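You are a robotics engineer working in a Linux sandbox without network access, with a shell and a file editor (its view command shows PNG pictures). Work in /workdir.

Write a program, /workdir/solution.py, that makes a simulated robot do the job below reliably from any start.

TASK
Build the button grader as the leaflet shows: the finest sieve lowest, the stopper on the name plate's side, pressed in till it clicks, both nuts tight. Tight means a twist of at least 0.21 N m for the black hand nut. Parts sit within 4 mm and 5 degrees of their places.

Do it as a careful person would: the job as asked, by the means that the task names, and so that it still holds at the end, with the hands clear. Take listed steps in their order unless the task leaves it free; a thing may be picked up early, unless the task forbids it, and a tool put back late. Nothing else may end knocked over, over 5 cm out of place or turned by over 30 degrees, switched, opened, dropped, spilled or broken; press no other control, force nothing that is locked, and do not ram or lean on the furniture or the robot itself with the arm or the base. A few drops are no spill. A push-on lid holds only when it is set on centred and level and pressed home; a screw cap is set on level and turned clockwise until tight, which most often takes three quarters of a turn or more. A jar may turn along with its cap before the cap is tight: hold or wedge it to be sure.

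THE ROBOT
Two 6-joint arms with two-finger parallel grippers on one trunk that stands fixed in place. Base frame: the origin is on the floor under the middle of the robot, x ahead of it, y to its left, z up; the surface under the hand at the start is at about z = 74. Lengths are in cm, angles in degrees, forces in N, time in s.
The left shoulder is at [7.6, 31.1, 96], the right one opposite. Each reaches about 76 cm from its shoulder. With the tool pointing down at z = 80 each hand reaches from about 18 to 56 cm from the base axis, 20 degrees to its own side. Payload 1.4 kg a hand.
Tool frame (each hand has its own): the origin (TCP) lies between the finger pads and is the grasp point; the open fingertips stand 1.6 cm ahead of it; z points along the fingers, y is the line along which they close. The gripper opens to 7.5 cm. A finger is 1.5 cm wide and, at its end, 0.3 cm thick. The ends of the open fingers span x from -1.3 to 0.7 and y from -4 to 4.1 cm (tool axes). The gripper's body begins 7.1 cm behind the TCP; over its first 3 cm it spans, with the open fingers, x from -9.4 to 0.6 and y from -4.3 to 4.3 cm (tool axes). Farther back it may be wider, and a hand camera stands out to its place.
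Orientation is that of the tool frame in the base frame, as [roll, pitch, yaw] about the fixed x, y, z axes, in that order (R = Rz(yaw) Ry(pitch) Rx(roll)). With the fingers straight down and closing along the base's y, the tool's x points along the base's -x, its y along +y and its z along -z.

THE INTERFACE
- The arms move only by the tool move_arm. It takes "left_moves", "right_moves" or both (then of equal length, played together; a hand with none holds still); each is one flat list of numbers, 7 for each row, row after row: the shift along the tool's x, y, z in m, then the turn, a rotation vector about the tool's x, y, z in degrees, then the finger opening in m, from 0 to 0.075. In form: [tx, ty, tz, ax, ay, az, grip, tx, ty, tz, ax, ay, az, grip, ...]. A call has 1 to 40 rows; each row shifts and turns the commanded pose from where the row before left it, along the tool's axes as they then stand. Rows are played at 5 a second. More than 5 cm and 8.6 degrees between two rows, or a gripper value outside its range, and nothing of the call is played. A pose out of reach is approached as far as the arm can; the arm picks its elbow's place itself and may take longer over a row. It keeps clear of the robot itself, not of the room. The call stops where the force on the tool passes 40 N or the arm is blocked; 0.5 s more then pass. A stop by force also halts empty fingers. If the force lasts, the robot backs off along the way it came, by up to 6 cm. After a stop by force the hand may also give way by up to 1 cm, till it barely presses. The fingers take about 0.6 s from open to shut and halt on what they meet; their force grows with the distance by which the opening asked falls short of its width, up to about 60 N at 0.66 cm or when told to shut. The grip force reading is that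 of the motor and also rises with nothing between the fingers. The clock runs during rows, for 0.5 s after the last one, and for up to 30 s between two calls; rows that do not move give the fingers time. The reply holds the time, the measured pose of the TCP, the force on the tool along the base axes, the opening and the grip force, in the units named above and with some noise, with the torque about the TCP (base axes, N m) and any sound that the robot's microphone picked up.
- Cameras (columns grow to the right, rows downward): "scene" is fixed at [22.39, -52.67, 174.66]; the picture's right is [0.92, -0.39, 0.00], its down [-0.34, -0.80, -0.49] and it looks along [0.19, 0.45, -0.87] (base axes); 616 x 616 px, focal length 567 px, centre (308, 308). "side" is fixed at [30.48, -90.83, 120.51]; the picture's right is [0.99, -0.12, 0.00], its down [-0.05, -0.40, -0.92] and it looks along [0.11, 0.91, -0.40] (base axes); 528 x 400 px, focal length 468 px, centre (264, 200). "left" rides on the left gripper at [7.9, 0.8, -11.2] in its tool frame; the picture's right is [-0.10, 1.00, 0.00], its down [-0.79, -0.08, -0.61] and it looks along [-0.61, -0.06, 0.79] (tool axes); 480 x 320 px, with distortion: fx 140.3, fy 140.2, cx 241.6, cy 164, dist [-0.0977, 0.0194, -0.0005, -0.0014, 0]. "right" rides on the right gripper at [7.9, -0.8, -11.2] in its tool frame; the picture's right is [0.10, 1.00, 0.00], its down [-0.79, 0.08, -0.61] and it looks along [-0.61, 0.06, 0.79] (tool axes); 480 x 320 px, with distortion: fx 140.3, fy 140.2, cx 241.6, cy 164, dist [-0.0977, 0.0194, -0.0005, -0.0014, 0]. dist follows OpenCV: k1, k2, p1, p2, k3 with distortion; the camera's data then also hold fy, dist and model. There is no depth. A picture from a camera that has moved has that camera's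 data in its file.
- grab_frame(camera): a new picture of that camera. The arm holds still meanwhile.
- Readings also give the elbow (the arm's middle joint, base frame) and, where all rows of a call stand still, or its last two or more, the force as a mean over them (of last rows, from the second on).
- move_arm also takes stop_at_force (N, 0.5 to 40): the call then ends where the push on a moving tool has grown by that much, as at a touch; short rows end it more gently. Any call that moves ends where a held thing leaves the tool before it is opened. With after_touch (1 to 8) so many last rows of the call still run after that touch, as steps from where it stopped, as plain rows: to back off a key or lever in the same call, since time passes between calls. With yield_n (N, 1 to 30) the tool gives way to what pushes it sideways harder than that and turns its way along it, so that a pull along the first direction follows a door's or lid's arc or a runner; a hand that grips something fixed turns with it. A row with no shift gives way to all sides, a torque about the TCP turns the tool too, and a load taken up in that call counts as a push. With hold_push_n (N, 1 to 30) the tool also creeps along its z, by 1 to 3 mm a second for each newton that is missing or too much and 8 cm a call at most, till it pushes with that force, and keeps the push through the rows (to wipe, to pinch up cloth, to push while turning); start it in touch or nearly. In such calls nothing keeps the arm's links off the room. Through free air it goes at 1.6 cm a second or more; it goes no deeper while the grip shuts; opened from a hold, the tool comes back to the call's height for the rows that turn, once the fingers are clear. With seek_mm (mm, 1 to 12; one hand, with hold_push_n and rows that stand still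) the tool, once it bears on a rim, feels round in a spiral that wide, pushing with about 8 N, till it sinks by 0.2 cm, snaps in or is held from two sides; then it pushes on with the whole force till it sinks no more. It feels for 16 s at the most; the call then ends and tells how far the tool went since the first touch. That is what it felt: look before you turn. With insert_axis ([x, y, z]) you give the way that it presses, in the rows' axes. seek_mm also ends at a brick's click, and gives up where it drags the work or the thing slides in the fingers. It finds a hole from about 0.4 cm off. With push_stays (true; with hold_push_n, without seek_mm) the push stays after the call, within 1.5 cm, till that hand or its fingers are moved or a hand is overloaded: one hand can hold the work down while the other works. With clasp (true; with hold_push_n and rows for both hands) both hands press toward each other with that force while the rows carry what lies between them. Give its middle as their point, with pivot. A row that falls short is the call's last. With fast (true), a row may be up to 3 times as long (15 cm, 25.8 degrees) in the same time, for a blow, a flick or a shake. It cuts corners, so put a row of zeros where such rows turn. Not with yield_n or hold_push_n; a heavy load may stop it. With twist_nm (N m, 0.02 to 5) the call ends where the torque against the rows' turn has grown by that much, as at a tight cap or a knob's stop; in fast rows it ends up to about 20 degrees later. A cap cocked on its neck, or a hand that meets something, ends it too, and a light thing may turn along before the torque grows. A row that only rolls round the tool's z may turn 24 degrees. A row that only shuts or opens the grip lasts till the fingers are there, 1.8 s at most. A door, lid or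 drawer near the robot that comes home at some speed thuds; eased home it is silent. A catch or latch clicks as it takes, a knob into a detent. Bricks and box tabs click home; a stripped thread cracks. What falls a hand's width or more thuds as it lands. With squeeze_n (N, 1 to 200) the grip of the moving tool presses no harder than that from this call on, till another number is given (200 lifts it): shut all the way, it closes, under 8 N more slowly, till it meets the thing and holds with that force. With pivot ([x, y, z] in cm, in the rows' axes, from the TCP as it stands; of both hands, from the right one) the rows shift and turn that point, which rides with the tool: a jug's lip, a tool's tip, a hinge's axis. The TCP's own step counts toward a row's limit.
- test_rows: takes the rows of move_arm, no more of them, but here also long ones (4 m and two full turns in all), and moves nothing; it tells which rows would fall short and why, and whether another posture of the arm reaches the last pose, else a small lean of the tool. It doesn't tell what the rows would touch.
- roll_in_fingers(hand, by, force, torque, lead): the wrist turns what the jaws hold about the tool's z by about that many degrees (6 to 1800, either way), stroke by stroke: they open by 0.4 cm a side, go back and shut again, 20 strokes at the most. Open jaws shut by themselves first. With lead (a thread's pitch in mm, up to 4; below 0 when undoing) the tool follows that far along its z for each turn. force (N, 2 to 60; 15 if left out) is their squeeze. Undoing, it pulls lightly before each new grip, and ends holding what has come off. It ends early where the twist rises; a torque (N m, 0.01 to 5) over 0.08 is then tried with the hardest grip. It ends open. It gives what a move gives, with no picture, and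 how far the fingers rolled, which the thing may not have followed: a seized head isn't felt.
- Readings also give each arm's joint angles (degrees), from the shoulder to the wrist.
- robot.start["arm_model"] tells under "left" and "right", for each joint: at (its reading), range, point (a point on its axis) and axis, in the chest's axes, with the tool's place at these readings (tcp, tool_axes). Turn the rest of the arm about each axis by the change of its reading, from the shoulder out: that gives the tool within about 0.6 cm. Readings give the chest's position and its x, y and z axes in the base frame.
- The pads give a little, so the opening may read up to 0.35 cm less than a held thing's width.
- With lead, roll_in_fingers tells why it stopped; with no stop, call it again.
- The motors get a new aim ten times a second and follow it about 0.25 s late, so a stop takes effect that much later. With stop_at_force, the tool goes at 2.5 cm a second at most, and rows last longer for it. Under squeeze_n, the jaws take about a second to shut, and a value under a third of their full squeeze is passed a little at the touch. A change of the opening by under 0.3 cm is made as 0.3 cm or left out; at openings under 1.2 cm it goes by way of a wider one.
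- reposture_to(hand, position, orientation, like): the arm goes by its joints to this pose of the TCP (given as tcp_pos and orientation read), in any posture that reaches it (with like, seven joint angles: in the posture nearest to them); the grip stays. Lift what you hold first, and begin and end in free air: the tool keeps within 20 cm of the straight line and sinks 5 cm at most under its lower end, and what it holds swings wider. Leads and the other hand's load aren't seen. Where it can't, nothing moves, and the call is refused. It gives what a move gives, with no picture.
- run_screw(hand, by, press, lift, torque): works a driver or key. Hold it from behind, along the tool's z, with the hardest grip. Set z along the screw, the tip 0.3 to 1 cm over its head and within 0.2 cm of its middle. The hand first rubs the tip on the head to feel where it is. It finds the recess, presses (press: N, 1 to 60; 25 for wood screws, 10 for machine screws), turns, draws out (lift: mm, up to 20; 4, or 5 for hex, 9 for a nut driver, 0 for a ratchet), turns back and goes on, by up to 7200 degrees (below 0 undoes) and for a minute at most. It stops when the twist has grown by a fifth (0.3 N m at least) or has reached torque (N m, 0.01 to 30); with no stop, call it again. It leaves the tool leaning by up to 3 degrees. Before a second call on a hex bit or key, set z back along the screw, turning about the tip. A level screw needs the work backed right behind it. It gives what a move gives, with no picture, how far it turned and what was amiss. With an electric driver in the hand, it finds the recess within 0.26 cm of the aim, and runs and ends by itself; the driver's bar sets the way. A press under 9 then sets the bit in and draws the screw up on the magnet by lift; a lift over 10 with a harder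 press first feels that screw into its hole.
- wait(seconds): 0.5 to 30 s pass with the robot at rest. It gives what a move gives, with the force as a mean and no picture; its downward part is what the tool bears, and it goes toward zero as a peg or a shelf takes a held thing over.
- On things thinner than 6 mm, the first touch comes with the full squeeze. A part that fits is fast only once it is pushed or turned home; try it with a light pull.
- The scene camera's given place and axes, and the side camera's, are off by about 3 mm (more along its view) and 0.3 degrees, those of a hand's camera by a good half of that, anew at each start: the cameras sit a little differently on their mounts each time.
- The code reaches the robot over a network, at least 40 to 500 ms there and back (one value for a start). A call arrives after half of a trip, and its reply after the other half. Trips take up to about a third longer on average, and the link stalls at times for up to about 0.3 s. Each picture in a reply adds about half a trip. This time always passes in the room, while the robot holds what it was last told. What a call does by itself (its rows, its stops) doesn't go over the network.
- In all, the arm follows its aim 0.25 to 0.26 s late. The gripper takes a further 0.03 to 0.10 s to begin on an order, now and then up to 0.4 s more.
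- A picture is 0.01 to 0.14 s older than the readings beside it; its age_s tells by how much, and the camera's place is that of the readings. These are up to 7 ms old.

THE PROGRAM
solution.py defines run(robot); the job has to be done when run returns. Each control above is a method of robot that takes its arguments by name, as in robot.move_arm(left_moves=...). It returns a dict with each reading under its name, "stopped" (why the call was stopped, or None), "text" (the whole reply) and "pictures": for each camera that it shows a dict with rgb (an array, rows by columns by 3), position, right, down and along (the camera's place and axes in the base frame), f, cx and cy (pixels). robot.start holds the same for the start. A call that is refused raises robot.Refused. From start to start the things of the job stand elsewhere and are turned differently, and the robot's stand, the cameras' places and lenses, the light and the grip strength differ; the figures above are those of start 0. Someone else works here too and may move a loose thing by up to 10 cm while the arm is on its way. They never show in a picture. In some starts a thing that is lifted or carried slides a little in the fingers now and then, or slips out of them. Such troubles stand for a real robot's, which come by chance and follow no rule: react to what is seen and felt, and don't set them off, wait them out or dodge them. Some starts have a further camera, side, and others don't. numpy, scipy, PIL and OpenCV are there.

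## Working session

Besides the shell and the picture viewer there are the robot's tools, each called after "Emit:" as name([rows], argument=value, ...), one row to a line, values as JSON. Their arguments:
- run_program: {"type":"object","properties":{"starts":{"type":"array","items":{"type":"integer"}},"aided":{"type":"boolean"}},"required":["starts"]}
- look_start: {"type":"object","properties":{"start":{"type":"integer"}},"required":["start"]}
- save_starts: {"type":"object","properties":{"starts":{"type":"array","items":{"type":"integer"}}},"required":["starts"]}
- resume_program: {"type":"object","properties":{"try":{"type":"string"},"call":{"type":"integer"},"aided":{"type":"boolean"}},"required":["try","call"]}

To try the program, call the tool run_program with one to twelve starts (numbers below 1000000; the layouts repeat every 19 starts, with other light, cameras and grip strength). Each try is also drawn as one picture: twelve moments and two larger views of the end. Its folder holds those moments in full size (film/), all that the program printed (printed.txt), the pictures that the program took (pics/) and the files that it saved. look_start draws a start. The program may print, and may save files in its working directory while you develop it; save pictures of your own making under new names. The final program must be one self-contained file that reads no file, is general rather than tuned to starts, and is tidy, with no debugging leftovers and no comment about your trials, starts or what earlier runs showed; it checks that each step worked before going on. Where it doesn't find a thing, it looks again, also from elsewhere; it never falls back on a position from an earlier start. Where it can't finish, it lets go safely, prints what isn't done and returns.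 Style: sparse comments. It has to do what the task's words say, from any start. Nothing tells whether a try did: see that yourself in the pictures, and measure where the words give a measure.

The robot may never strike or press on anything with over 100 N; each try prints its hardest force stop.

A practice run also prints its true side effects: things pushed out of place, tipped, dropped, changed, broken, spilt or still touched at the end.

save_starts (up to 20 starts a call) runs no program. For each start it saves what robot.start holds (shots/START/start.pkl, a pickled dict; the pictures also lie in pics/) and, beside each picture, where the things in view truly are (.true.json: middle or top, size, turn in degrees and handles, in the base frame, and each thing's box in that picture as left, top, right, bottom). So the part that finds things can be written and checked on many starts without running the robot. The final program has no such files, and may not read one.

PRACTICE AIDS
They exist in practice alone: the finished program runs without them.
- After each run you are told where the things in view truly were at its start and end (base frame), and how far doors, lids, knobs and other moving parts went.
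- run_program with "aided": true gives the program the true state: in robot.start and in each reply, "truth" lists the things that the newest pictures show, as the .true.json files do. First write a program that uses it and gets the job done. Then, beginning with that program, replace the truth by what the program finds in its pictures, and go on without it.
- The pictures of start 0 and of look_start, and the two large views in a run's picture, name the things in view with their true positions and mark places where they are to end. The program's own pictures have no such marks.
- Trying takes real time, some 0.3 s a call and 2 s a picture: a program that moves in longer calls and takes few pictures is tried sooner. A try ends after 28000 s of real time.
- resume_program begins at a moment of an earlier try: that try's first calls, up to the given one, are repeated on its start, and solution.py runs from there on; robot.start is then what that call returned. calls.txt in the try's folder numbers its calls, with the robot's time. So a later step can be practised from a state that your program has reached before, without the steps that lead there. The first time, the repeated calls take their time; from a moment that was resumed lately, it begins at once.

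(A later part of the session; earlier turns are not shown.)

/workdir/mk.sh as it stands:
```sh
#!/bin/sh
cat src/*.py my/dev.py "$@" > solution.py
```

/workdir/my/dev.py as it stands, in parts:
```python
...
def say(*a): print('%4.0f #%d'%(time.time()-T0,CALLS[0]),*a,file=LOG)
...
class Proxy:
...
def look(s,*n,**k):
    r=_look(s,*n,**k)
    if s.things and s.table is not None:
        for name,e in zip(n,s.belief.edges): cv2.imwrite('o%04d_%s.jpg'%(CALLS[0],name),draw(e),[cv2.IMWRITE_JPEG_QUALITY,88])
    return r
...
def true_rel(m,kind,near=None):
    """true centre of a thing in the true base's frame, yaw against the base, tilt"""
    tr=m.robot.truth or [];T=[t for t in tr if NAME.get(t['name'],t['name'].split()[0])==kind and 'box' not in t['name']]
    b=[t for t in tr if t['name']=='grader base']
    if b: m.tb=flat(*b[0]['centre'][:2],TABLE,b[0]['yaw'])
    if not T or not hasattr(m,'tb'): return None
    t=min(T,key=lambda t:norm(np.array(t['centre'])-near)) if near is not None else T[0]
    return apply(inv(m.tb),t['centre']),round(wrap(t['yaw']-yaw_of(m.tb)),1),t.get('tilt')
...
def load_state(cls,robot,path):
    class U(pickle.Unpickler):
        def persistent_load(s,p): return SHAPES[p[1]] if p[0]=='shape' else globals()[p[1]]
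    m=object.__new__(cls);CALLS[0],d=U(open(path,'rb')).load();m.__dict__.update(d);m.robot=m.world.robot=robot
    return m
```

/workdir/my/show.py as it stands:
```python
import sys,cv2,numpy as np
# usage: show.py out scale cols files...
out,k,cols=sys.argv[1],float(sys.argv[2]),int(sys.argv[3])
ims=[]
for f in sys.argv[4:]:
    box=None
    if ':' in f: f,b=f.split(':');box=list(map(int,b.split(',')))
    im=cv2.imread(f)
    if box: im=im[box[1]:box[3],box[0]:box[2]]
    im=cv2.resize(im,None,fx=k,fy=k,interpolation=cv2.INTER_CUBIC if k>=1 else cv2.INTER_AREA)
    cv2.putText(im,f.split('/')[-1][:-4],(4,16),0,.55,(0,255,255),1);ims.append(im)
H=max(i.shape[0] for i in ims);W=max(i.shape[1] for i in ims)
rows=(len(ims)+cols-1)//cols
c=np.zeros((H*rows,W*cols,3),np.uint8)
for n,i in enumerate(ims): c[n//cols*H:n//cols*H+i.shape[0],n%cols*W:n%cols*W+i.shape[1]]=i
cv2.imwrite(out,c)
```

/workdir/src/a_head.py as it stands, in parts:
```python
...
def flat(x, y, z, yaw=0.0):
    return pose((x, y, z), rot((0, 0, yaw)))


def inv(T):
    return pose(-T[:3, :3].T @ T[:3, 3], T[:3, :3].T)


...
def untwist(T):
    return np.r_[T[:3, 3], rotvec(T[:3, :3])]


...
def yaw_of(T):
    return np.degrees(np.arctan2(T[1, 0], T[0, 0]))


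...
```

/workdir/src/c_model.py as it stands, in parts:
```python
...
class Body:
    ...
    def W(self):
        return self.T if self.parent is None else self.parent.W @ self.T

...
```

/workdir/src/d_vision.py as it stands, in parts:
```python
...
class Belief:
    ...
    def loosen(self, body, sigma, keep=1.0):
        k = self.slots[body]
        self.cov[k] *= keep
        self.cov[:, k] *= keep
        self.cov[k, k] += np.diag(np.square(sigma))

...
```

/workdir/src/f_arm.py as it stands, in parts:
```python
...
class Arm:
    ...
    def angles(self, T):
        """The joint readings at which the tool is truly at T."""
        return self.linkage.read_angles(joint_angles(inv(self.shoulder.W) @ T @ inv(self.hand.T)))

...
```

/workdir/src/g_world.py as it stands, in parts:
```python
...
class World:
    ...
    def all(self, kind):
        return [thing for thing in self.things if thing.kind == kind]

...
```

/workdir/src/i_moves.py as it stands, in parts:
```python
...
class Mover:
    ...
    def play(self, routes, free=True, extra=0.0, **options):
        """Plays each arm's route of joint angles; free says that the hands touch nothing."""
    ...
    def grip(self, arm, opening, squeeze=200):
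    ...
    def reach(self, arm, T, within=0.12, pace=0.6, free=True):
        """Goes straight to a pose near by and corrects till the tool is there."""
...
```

```bash
cd /workdir && cut -c1-250 runs/013_start3/log.txt
```

```text
  20 #166 0 [69.   47.88] h 0.68 2.94 15.3 tq [ 0.16 -0.09  0.06] lag [ 0.38  0.61 -0.23 -0.13 -0.88  0.68] off [ 0.14 -0.07 -0.12 -0.13  0.43 -0.32] TRUE [ 9.2  0.1 25.1] 14.0 0
  28 #175 1 [69.   47.88] h 0.68 2.94 15.4 tq [0.04 0.05 0.07] lag [ 0.38  1.22 -1.43  0.93 -0.46  0.57] off [-0.02 -0.05 -0.08 -0.13 -0.17 -0.05] TRUE [ 9.2  0.1 25.1] -76.0 0
  37 #187 2 [69.   47.88] h 0.68 2.94 10.8 tq [-0.07 -0.01  0.12] lag [ 0.38  1.66 -1.99  1.49 -0.17  0.96] off [-0.16 -0.09 -0.16 -0.26 -0.66 -0.3 ] TRUE [ 9.2  0.1 25.1] -167.0 0
  46 #196 3 [71.   48.37] h 0.63 2.96 11.9 tq [ 0.19 -0.1   0.08] lag [ 0.38  0.8  -1.12  0.25 -0.88  0.28] off [ 0.28 -0.06  0.08  0.07  0.62 -0.1 ] TRUE [ 9.2  0.1 25.1] 103.0 0
  54 #207 4 [71.   48.37] h 0.63 2.92 14.0 tq [ 0.22 -0.11  0.07] lag [ 0.38  0.51 -0.51  0.29 -0.34  0.23] off [ 0.02 -0.03  0.09  0.26  0.02  0.15] TRUE [ 9.2  0.1 25. ] 13.0 0
  61 #216 5 [71.   48.37] h 0.63 2.94 14.8 tq [ 0.23 -0.08  0.11] lag [ 0.38  0.16  0.37 -0.49 -0.81  0.47] off [ 0.13 -0.02 -0.03  0.13  0.52 -0.17] TRUE [ 9.2  0.1 25. ] -77.0 0
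  69 #225 6 [71.   48.61] h 0.54 2.94 15.6 tq [-0.06  0.08  0.07] lag [ 0.38  0.46 -0.25 -0.06 -0.83  0.6 ] off [ 0.16 -0.06  0.   -0.03  0.43 -0.28] TRUE [ 9.2  0.1 25. ] -167.0 0
  75 #233 7 [71.   48.61] h 0.54 2.96 11.3 tq [ 0.05 -0.02  0.07] lag [ 0.38  0.43 -0.46  0.04 -0.92  0.57] off [ 0.21 -0.01  0.09  0.08  0.63 -0.27] TRUE [ 9.2  0.1 24.9] 103.0 0
  84 #245 8 [71.   48.61] h 0.54 2.92 13.4 tq [0.   0.03 0.06] lag [ 0.38  1.41 -1.39  0.96 -0.42  0.96] off [-0.1  -0.08 -0.23 -0.29 -0.36 -0.36] TRUE [ 9.2  0.1 24.9] 14.0 0
  92 #254 9 [69.   44.36] h 0.46 2.94 14.9 tq [ 0.03 -0.03  0.05] lag [ 0.38  0.46 -0.1  -0.09 -0.88  0.56] off [ 0.13  0.   -0.04 -0.12  0.43 -0.23] TRUE [ 9.2  0.1 24.9] -76.0 0
 101 #266 10 [69.   44.36] h 0.46 2.96 12.1 tq [-0.04  0.08  0.08] lag [ 0.38  1.52 -2.34  1.31 -1.09  1.05] off [ 0.25 -0.05  0.01 -0.39  0.44 -0.6 ] TRUE [ 9.2  0.1 24.8] -164.0 0
 108 #276 11 [69.   44.36] h 0.46 2.92 13.1 tq [-0.03  0.01  0.1 ] lag [ 0.38  1.24 -0.68  0.47 -0.32  0.87] off [-0.18 -0.09 -0.38 -0.26 -0.46 -0.26] TRUE [ 9.2  0.1 24.8] 106.0 0
 117 #287 12 [69.   46.19] h 0.36 2.96 12.6 tq [0.14 0.04 0.1 ] lag [ 0.38  0.45 -0.51  0.07 -1.02  0.52] off [ 0.25 -0.01  0.09  0.01  0.62 -0.18] TRUE [ 9.2  0.1 24.8] 17.0 0
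 124 #296 13 [69.   46.19] h 0.36 2.94 15.1 tq [-0.05 -0.02  0.07] lag [ 0.38  1.41 -1.83  1.21 -0.37  0.72] off [-0.02 -0.08 -0.06 -0.12 -0.27 -0.18] TRUE [ 9.2  0.1 24.7] -73.0 0
 131 #304 14 [69.   46.19] h 0.36 2.96 10.5 tq [-0.04  0.07  0.08] lag [ 0.38  1.27 -2.4   1.24 -1.27  0.81] off [ 0.4  -0.03  0.21 -0.22  0.83 -0.49] TRUE [ 9.2  0.1 24.7] -162.0 0
 139 #314 15 [71.   46.41] h 0.27 2.96 13.4 tq [0.05 0.07 0.05] lag [ 0.38  1.43 -2.13  1.42 -0.66  0.84] off [ 0.12 -0.03  0.05 -0.29 -0.07 -0.35] TRUE [ 9.2  0.1 24.7] 109.0 0
 139 #314 STATE s15
 148 #326 16 [71.   46.41] h 0.27 2.92 10.8 tq [0.22 0.04 0.1 ] lag [ 0.38 -0.    0.15 -0.01 -0.89  0.52] off [ 0.13  0.12  0.18  0.01  0.52 -0.18] TRUE [ 9.2  0.1 24.7] 19.0 0
 156 #335 17 [71.   46.41] h 0.27 2.96 10.6 tq [ 0.15 -0.01  0.06] lag [ 0.38  0.05 -0.06 -0.33 -1.27  0.64] off [ 0.36  0.03  0.18  0.1   1.11 -0.45] TRUE [ 9.2  0.1 24.6] -71.0 0
 156 #335 STATE s17
 165 #345 18 [71.   46.16] h 0.18 2.94 14.4 tq [-0.03  0.03  0.04] lag [ 0.38  1.23 -1.64  0.97 -0.89  0.98] off [ 0.15 -0.03 -0.09 -0.26  0.23 -0.53] TRUE [ 9.2  0.1 24.6] -160.0 0
 175 #356 19 [71.   46.16] h 0.18 2.96 9.7 tq [0.02 0.07 0.11] lag [ 0.38  0.82 -0.92  0.55 -0.76  0.91] off [ 0.09 -0.02 -0.   -0.14  0.22 -0.47] TRUE [ 9.2  0.1 24.6] 111.0 0
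 175 #356 STATE s19
 183 #364 20 [71.   46.16] h 0.18 2.96 11.1 tq [0.04 0.   0.06] lag [ 0.38  0.05 -0.14 -0.54 -1.43  0.8 ] off [ 0.47 -0.04  0.19  0.21  1.41 -0.69] TRUE [ 9.2  0.1 24.5] 22.0 0
 192 #373 21 [69.   44.58] h 0.08 2.94 10.8 tq [-0.02  0.04  0.07] lag [ 0.38  0.88 -1.31  0.69 -1.09  0.63] off [ 0.3  -0.03  0.1  -0.21  0.62 -0.21] TRUE [ 9.2  0.1 24.5] -67.0 0
 192 #373 STATE s21
 202 #384 22 [69.   44.58] h 0.08 2.94 9.0 tq [ 0.14 -0.03  0.13] lag [ 0.38  1.04 -1.06  0.45 -1.01  0.8 ] off [ 0.16 -0.03 -0.14 -0.29  0.42 -0.37] TRUE [ 9.2  0.1 24.5] -155.0 0
 211 #394 23 [69.   44.58] h 0.08 2.91 9.3 tq [ 0.16 -0.03  0.18] lag [ 0.38  1.06 -1.55  1.47 -0.12  1.11] off [-0.14 -0.    0.13 -0.09 -0.58 -0.51] TRUE [ 9.2  0.1 24.5] 177.0 0
 211 #394 STATE s23
 220 #403 24 [69.   46.48] h -0.00 2.91 12.7 tq [-0.04  0.04  0.16] lag [ 0.38  1.39 -1.95  1.35 -0.8   1.29] off [ 0.15 -0.06  0.01 -0.37  0.03 -0.73] TRUE [ 9.2  0.1 24.5] 175.0 0
 227 #410 STOPPED stopped in row 13 (right hand): the held thing left the tool; the commanded pose is now the measured one
 227 #410 TEXT stopped in row 13 (right hand): the held thing left the tool; the commanded pose is now the measured one
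 227 #410 Traceback (most recent call last):
  File "solution.py", line 1178, in run
    arc(90,0,False)
    ~~~^^^^^^^^^^^^
  File "solution.py", line 1172, in arc
    m.play({a:[a.angles(T(d)) for d in np.linspace(d0,d1,n+1)[1:]]},free,**o)
    ~~~~~~^^^^^^^^^^^^^^^^^^^^^^^^^^^^^^^^^^^^^^^^^^^^^^^^^^^^^^^^^^^^^^^^^^^
  File "solution.py", line 1023, in play
    raise Trouble(f"a move was stopped: {reply['stopped']}")
<run_path>.Trouble: a move was stopped: stopped in row 13 (right hand): the held thing left the tool; the commanded pose is now the measured one
```

```bash
cd /workdir && cat > my/x7.py <<'EOF'
def run(robot):
    m=load_state(X,Proxy(robot),'/workdir/runs/013_start3/s23.pkl');w=m.world
    try:
        base=w.all('base')[0];a=m.arms['right'];th=[n for n in w.all('nut') if n.parent is base][0];H=m.H
        def T(d,z=0): return th.W@flat(0,0,z,d)@H
        def arc(d0,d1,free,step=7,**o):
            n=int(abs(d1-d0)/step)+1
            m.play({a:[a.angles(T(d)) for d in np.linspace(d0,d1,n+1)[1:]]},free,**o)
        for k in range(2):
            m.grip(a,4.2);arc(0,80,True)
            m.belief.loosen(th,(0,0,.04,0,0,0));w.look(a.name)
            m.reach(a,T(80),.15);m.grip(a,0);say('width',a.width,a.torque)
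            for d in range(80,0,-4):
                arc(d,d-4,False,2);r=m.robot.move_arm(right_moves=[0]*21);m.robot.grab_frame(camera='right')
                say(d,r['right_grasp_force'],'tq',a.torque,r['right_torque'],'lag',a.lag-a.bias,'off',untwist(inv(T(d-4))@a.hand.W),'TRUE',*true_rel(m,'nut',th.W[:3,3])[1:2],round(yaw_of(m.tb),1))
    except Exception: say(traceback.format_exc());print(traceback.format_exc())
EOF
./mk.sh my/xb.py my/x7.py
```

```text
(no output)
```

Emit:
resume_program(try="013_start3", call=394, aided=true)

```text
start 3: the program ran to its end; ended at 786 s after 138 calls; force stops 0; side effects: none; picture: runs/014_start3/film.png
truly, at the start (base frame, cm): grader base middle [45.7, 6.4, 86.4], turned -90.0 degrees; white catch pan middle [59.8, 42.5, 75.5], turned -62.0 degrees; red sieve middle [59.4, -15.9, 75.5], turned 171.0 degrees; yellow sieve middle [34.6, 30.9, 75.5], turned -76.0 degrees; green sieve middle [56.6, -39.0, 75.5], turned -39.0 degrees; blue sieve middle [34.0, 47.2, 75.5], turned 167.0 degrees; black sieve middle [37.3, -16.2, 75.5], turned -11.0 degrees; wooden lid middle [59.8, 26.1, 75.5], turned -84.0 degrees; cross bar middle [30.2, 10.8, 74.6], turned -63.0 degrees; rubber buffer middle [40.6, -27.4, 74.5], turned -148.0 degrees; rubber buffer middle [32.6, -33.6, 74.5], turned 17.0 degrees; orange stopper middle [39.9, -47.0, 75.1], turned -104.0 degrees; black hand nut middle [27.3, -29.6, 74.8], turned -136.0 degrees; black hand nut middle [35.1, -28.1, 74.8], turned 30.0 degrees
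truly, at the end (base frame, cm): grader base middle [44.3, 7.2, 86.4], turned -100.0 degrees; white catch pan middle [59.8, 42.5, 75.5], turned -62.0 degrees; red sieve middle [59.4, -15.9, 75.5], turned 171.0 degrees; yellow sieve middle [34.6, 30.9, 75.5], turned -76.0 degrees; green sieve middle [56.6, -39.0, 75.5], turned -39.0 degrees; blue sieve middle [34.0, 47.2, 75.5], turned 167.0 degrees; black sieve middle [37.3, -16.2, 75.5], turned -11.0 degrees; wooden lid middle [59.8, 26.1, 75.5], turned -84.0 degrees; cross bar middle [44.2, 7.2, 96.1], turned -100.0 degrees; rubber buffer middle [42.6, -1.9, 97.2], turned -75.0 degrees; rubber buffer middle [32.6, -33.6, 74.5], turned 17.0 degrees; orange stopper middle [39.9, -47.0, 75.1], turned -104.0 degrees; black hand nut middle [27.3, -29.6, 74.8], turned -136.0 degrees; black hand nut middle [42.7, -1.8, 98.5], turned 41.0 degrees; leaflet middle [79.5, -4.0, 87.3], turned -85.0 degrees
```

```bash
cd /workdir && cut -c1-250 runs/014_start3/log.txt
```

```text
 180 #401 width 2.86 [ 0.01 -0.07  0.08]
 183 #404 80 55.5 tq [0.08 0.15 0.34] [0.1, 0.08, 0.28] lag [ 0.38 -0.42  0.42 -0.52 -0.91  1.72] off [ 0.01  0.07 -0.11 -0.37 -0.16 -1.25] TRUE 174.0 -90.0
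 186 #407 76 56.0 tq [0.08 0.44 0.52] [0.25, 0.3, 0.39] lag [ 0.38 -0.21  0.09 -0.31 -1.05  2.27] off [ 0.02  0.07 -0.13 -0.47 -0.29 -1.82] TRUE 170.0 -90.0
 189 #410 72 56.1 tq [0.21 0.24 0.46] [0.15, 0.21, 0.43] lag [ 0.38 -0.41  0.39 -0.57 -1.34  2.78] off [ 0.02  0.11 -0.11 -0.81 -0.21 -2.3 ] TRUE 167.0 -90.0
 193 #413 68 55.9 tq [0.25 0.33 0.55] [0.2, 0.16, 0.47] lag [ 0.38 -0.22  0.02 -0.32 -1.38  2.77] off [ 0.06  0.12 -0.11 -0.84 -0.24 -2.32] TRUE 163.0 -90.0
 195 #416 64 55.9 tq [0.2  0.41 0.74] [0.17, 0.15, 0.55] lag [ 0.38 -0.15 -0.05 -0.26 -1.54  3.26] off [ 0.06  0.12 -0.13 -0.99 -0.27 -2.81] TRUE 160.0 -90.0
 199 #419 60 55.5 tq [0.15 0.39 0.73] [0.21, 0.06, 0.59] lag [ 0.38  0.23 -0.66  0.17 -1.66  3.62] off [ 0.11  0.12 -0.17 -1.1  -0.42 -3.18] TRUE 156.0 -90.0
 202 #422 56 56.0 tq [0.18 0.13 0.74] [0.19, 0.26, 0.67] lag [ 0.38  0.45 -0.41 -0.09 -1.98  4.16] off [ 0.17  0.16 -0.12 -1.46 -0.15 -3.71] TRUE 153.0 -90.0
 205 #425 52 56.1 tq [0.26 0.1  0.79] [0.33, 0.13, 0.72] lag [ 0.38  1.01 -1.04 -0.17 -2.01  4.33] off [ 0.34  0.14 -0.17 -1.51  0.49 -3.86] TRUE 151.0 -91.0
 209 #428 48 56.1 tq [0.21 0.16 0.89] [0.15, 0.18, 0.75] lag [ 0.31  1.09 -1.1  -0.11 -1.84  4.68] off [ 0.36  0.09 -0.18 -1.33  0.62 -4.3 ] TRUE 150.0 -91.0
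 212 #431 44 55.6 tq [-0.03  0.07  0.73] [0.07, 0.18, 0.65] lag [ 0.25  1.21 -1.33  0.19 -1.53  4.28] off [ 0.37  0.05 -0.17 -1.02  0.54 -3.96] TRUE 148.0 -91.0
 216 #434 40 55.9 tq [-0.1   0.1   0.61] [-0.12, 0.07, 0.56] lag [ 0.31  1.3  -1.51  0.52 -1.6   3.9 ] off [ 0.31  0.04 -0.16 -1.07  0.38 -3.53] TRUE 147.0 -91.0
 220 #437 36 56.4 tq [-0.05  0.16  0.56] [-0.09, 0.06, 0.54] lag [ 0.32  1.22 -1.41  0.63 -1.48  3.13] off [ 0.25  0.05 -0.13 -0.95  0.31 -2.74] TRUE 147.0 -91.0
 223 #440 32 56.0 tq [0.2  0.13 0.47] [0.29, 0.18, 0.46] lag [ 0.3   0.69 -0.48  0.07 -1.19  2.47] off [ 0.16  0.06 -0.11 -0.61  0.42 -2.12] TRUE 147.0 -91.0
 227 #443 28 55.7 tq [0.1  0.04 0.67] [0.07, 0.17, 0.59] lag [ 0.38  1.28 -1.61  1.1  -1.58  3.72] off [ 0.17  0.01 -0.08 -1.1   0.17 -3.23] TRUE 146.0 -91.0
 230 #446 24 56.2 tq [0.22 0.16 0.7 ] [0.22, 0.32, 0.65] lag [ 0.38  0.97 -1.08  0.76 -1.64  4.19] off [ 0.16 -0.01 -0.07 -1.07  0.38 -3.71] TRUE 146.0 -92.0
 234 #449 20 55.7 tq [0.05 0.29 0.77] [-0.03, 0.28, 0.65] lag [ 0.25  1.57 -2.07  1.19 -1.58  4.36] off [ 0.33 -0.05 -0.15 -1.07  0.39 -3.99] TRUE 144.0 -92.0
 237 #452 16 55.7 tq [0.04 0.28 0.69] [-0.06, 0.3, 0.6] lag [ 0.08  1.15 -1.11 -0.5  -2.13  3.88] off [ 0.78 -0.04 -0.36 -0.92  1.68 -3.92] TRUE 143.0 -94.0
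 241 #455 12 55.9 tq [ 0.56 -0.07  0.73] [-0.01, 0.3, 0.54] lag [-0.16  1.27 -1.15 -1.24 -2.7   3.67] off [ 1.23 -0.05 -0.58 -0.92  2.58 -4.12] TRUE 143.0 -96.0
 244 #458 8 56.3 tq [ 0.61 -0.04  0.76] [0.63, -0.14, 0.68] lag [-0.33  1.12 -0.88 -1.96 -3.36  3.89] off [ 1.6  -0.09 -0.71 -0.88  3.47 -4.69] TRUE 142.0 -98.0
 247 #461 4 55.6 tq [ 0.68 -0.07  0.79] [0.7, -0.1, 0.74] lag [-0.64  1.31 -1.05 -2.25 -4.19  3.98] off [ 2.04 -0.06 -0.96 -1.11  4.28 -5.17] TRUE 141.0 -100.0
 256 #472 width 0.0 [-0.04 -0.06  0.03]
 257 #475 80 43.4 tq [-0.02  0.08  0.07] [0.0, 0.03, 0.03] lag [ 0.38 -1.24  0.69 -1.38 -1.27  0.84] off [ 0.39  0.32  0.34 -1.29  0.9  -0.04] TRUE 141.0 -100.0
 259 #478 76 43.5 tq [0.03 0.05 0.07] [0.02, 0.02, 0.07] lag [ 0.36 -0.57 -0.71 -0.39 -0.74  0.66] off [ 0.58  0.22  0.39 -0.65  0.99  0.03] TRUE 141.0 -100.0
 260 #481 72 43.3 tq [0.   0.08 0.03] [-0.02, 0.04, 0.04] lag [ 0.38 -0.61 -0.58 -0.51 -0.92  0.88] off [ 0.57  0.22  0.37 -0.76  0.99 -0.21] TRUE 141.0 -100.0
 261 #484 68 43.1 tq [-0.02  0.02  0.1 ] [0.01, 0.06, 0.02] lag [ 0.38 -0.62 -0.63 -0.56 -1.21  0.96] off [ 0.62  0.28  0.39 -1.01  1.08 -0.31] TRUE 141.0 -100.0
 262 #487 64 43.1 tq [0.   0.05 0.05] [0.0, 0.01, 0.01] lag [ 0.34 -0.7  -0.47 -0.36 -0.89  0.76] off [ 0.51  0.18  0.4  -0.58  0.94 -0.22] TRUE 141.0 -100.0
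 264 #490 60 43.2 tq [0.02 0.06 0.06] [-0.04, 0.03, 0.06] lag [ 0.38 -0.4  -0.99 -0.27 -0.9   0.64] off [ 0.68  0.15  0.36 -0.53  1.1  -0.09] TRUE 141.0 -100.0
 265 #493 56 43.2 tq [0.02 0.04 0.03] [-0.02, 0.01, 0.08] lag [ 0.38 -0.13 -0.65 -0.3  -1.21  0.84] off [ 0.56  0.19  0.36 -0.76  0.97 -0.33] TRUE 141.0 -100.0
 266 #496 52 43.4 tq [ 0.   -0.01  0.04] [0.0, 0.0, 0.04] lag [ 0.29  0.58 -1.23 -0.26 -0.99  0.78] off [ 0.54  0.18  0.22 -0.51  1.11 -0.39] TRUE 141.0 -100.0
 268 #499 48 43.3 tq [ 0.02 -0.01  0.07] [0.01, -0.02, 0.08] lag [ 0.24  0.67 -1.28  0.45 -0.97  0.74] off [ 0.34  0.2   0.24 -0.46  0.66 -0.42] TRUE 141.0 -100.0
 269 #502 44 42.6 tq [-0.02  0.03  0.06] [-0.02, 0.03, 0.06] lag [ 0.38  0.74 -1.27 -0.08 -1.18  0.88] off [ 0.55  0.09  0.13 -0.51  1.2  -0.48] TRUE 141.0 -100.0
 270 #505 40 42.8 tq [ 0.03 -0.02  0.06] [0.03, -0.05, 0.09] lag [ 0.38  0.87 -1.63  0.32 -0.98  0.66] off [ 0.53  0.03  0.2  -0.27  1.02 -0.28] TRUE 141.0 -100.0
 271 #508 36 43.7 tq [ 0.05 -0.03  0.06] [0.01, -0.03, 0.03] lag [ 0.38  0.8  -1.4   0.21 -1.21  0.9 ] off [ 0.5   0.05  0.16 -0.43  1.06 -0.54] TRUE 141.0 -100.0
 273 #511 32 43.3 tq [ 0.02 -0.02  0.07] [0.04, -0.03, 0.09] lag [ 0.38  0.76 -1.49  0.2  -1.16  0.61] off [ 0.55  0.02  0.21 -0.27  1.18 -0.29] TRUE 141.0 -100.0
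 274 #514 28 43.0 tq [0.03 0.01 0.04] [0.03, -0.02, 0.06] lag [ 0.38  0.78 -1.41  0.16 -1.04  0.72] off [ 0.51 -0.04  0.17 -0.09  1.1  -0.43] TRUE 141.0 -100.0
 276 #517 24 43.2 tq [0.01 0.02 0.1 ] [0.05, -0.01, 0.06] lag [ 0.27  0.93 -1.71  0.45 -0.93  0.99] off [ 0.52 -0.03  0.17 -0.04  0.91 -0.8 ] TRUE 141.0 -100.0
 278 #520 20 43.3 tq [0.03 0.04 0.03] [0.02, 0.0, 0.04] lag [ 0.36  0.89 -1.63  0.57 -1.02  0.37] off [ 0.42 -0.01  0.2  -0.09  0.83 -0.08] TRUE 141.0 -100.0
 280 #523 16 43.2 tq [0.05 0.   0.06] [0.04, -0.02, 0.06] lag [ 0.27  1.21 -1.95  0.69 -0.88  0.85] off [ 0.44 -0.07  0.07 -0.03  0.65 -0.64] TRUE 141.0 -100.0
 282 #526 12 43.0 tq [ 0.08 -0.02  0.04] [0.07, 0.0, 0.05] lag [ 0.38  1.09 -1.94  0.54 -1.08  0.92] off [ 0.48 -0.16  0.15  0.07  0.96 -0.68] TRUE 141.0 -100.0
 284 #529 8 42.7 tq [0.06 0.   0.04] [0.07, -0.02, 0.05] lag [ 0.38  0.35 -0.66 -0.11 -1.15  0.68] off [ 0.4  -0.05  0.2   0.16  1.08 -0.49] TRUE 141.0 -100.0
 285 #532 4 42.8 tq [0.02 0.   0.06] [0.04, -0.01, 0.06] lag [ 0.32  0.43 -0.64 -0.2  -0.78  0.84] off [ 0.34 -0.14  0.13  0.44  0.78 -0.73] TRUE 141.0 -100.0
```

```bash
cd /workdir/runs/011_start3 && ls o*.jpg | tr '\n' ' '; python3 ../../my/show.py /tmp/a.png 1.6 3 o0087_right.jpg:330,130,650,420 o0101_right.jpg:330,130,650,420 o0113_right.jpg:330,130,650,420 o0116_right.jpg:330,130,650,420 o0118_right.jpg:330,130,650,420 o0134_right.jpg:330,130,650,420
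```

```text
o0047_left.jpg o0053_left.jpg o0059_left.jpg o0062_left.jpg o0064_left.jpg o0070_left.jpg o0073_left.jpg o0075_left.jpg o0078_right.jpg o0080_right.jpg o0085_right.jpg o0087_right.jpg o0089_right.jpg o0095_right.jpg o0101_right.jpg o0107_right.jpg o0113_right.jpg o0116_right.jpg o0118_right.jpg o0120_right.jpg o0126_right.jpg o0130_right.jpg o0132_right.jpg o0134_right.jpg o0141_right.jpg o0141_scene.jpg 
```

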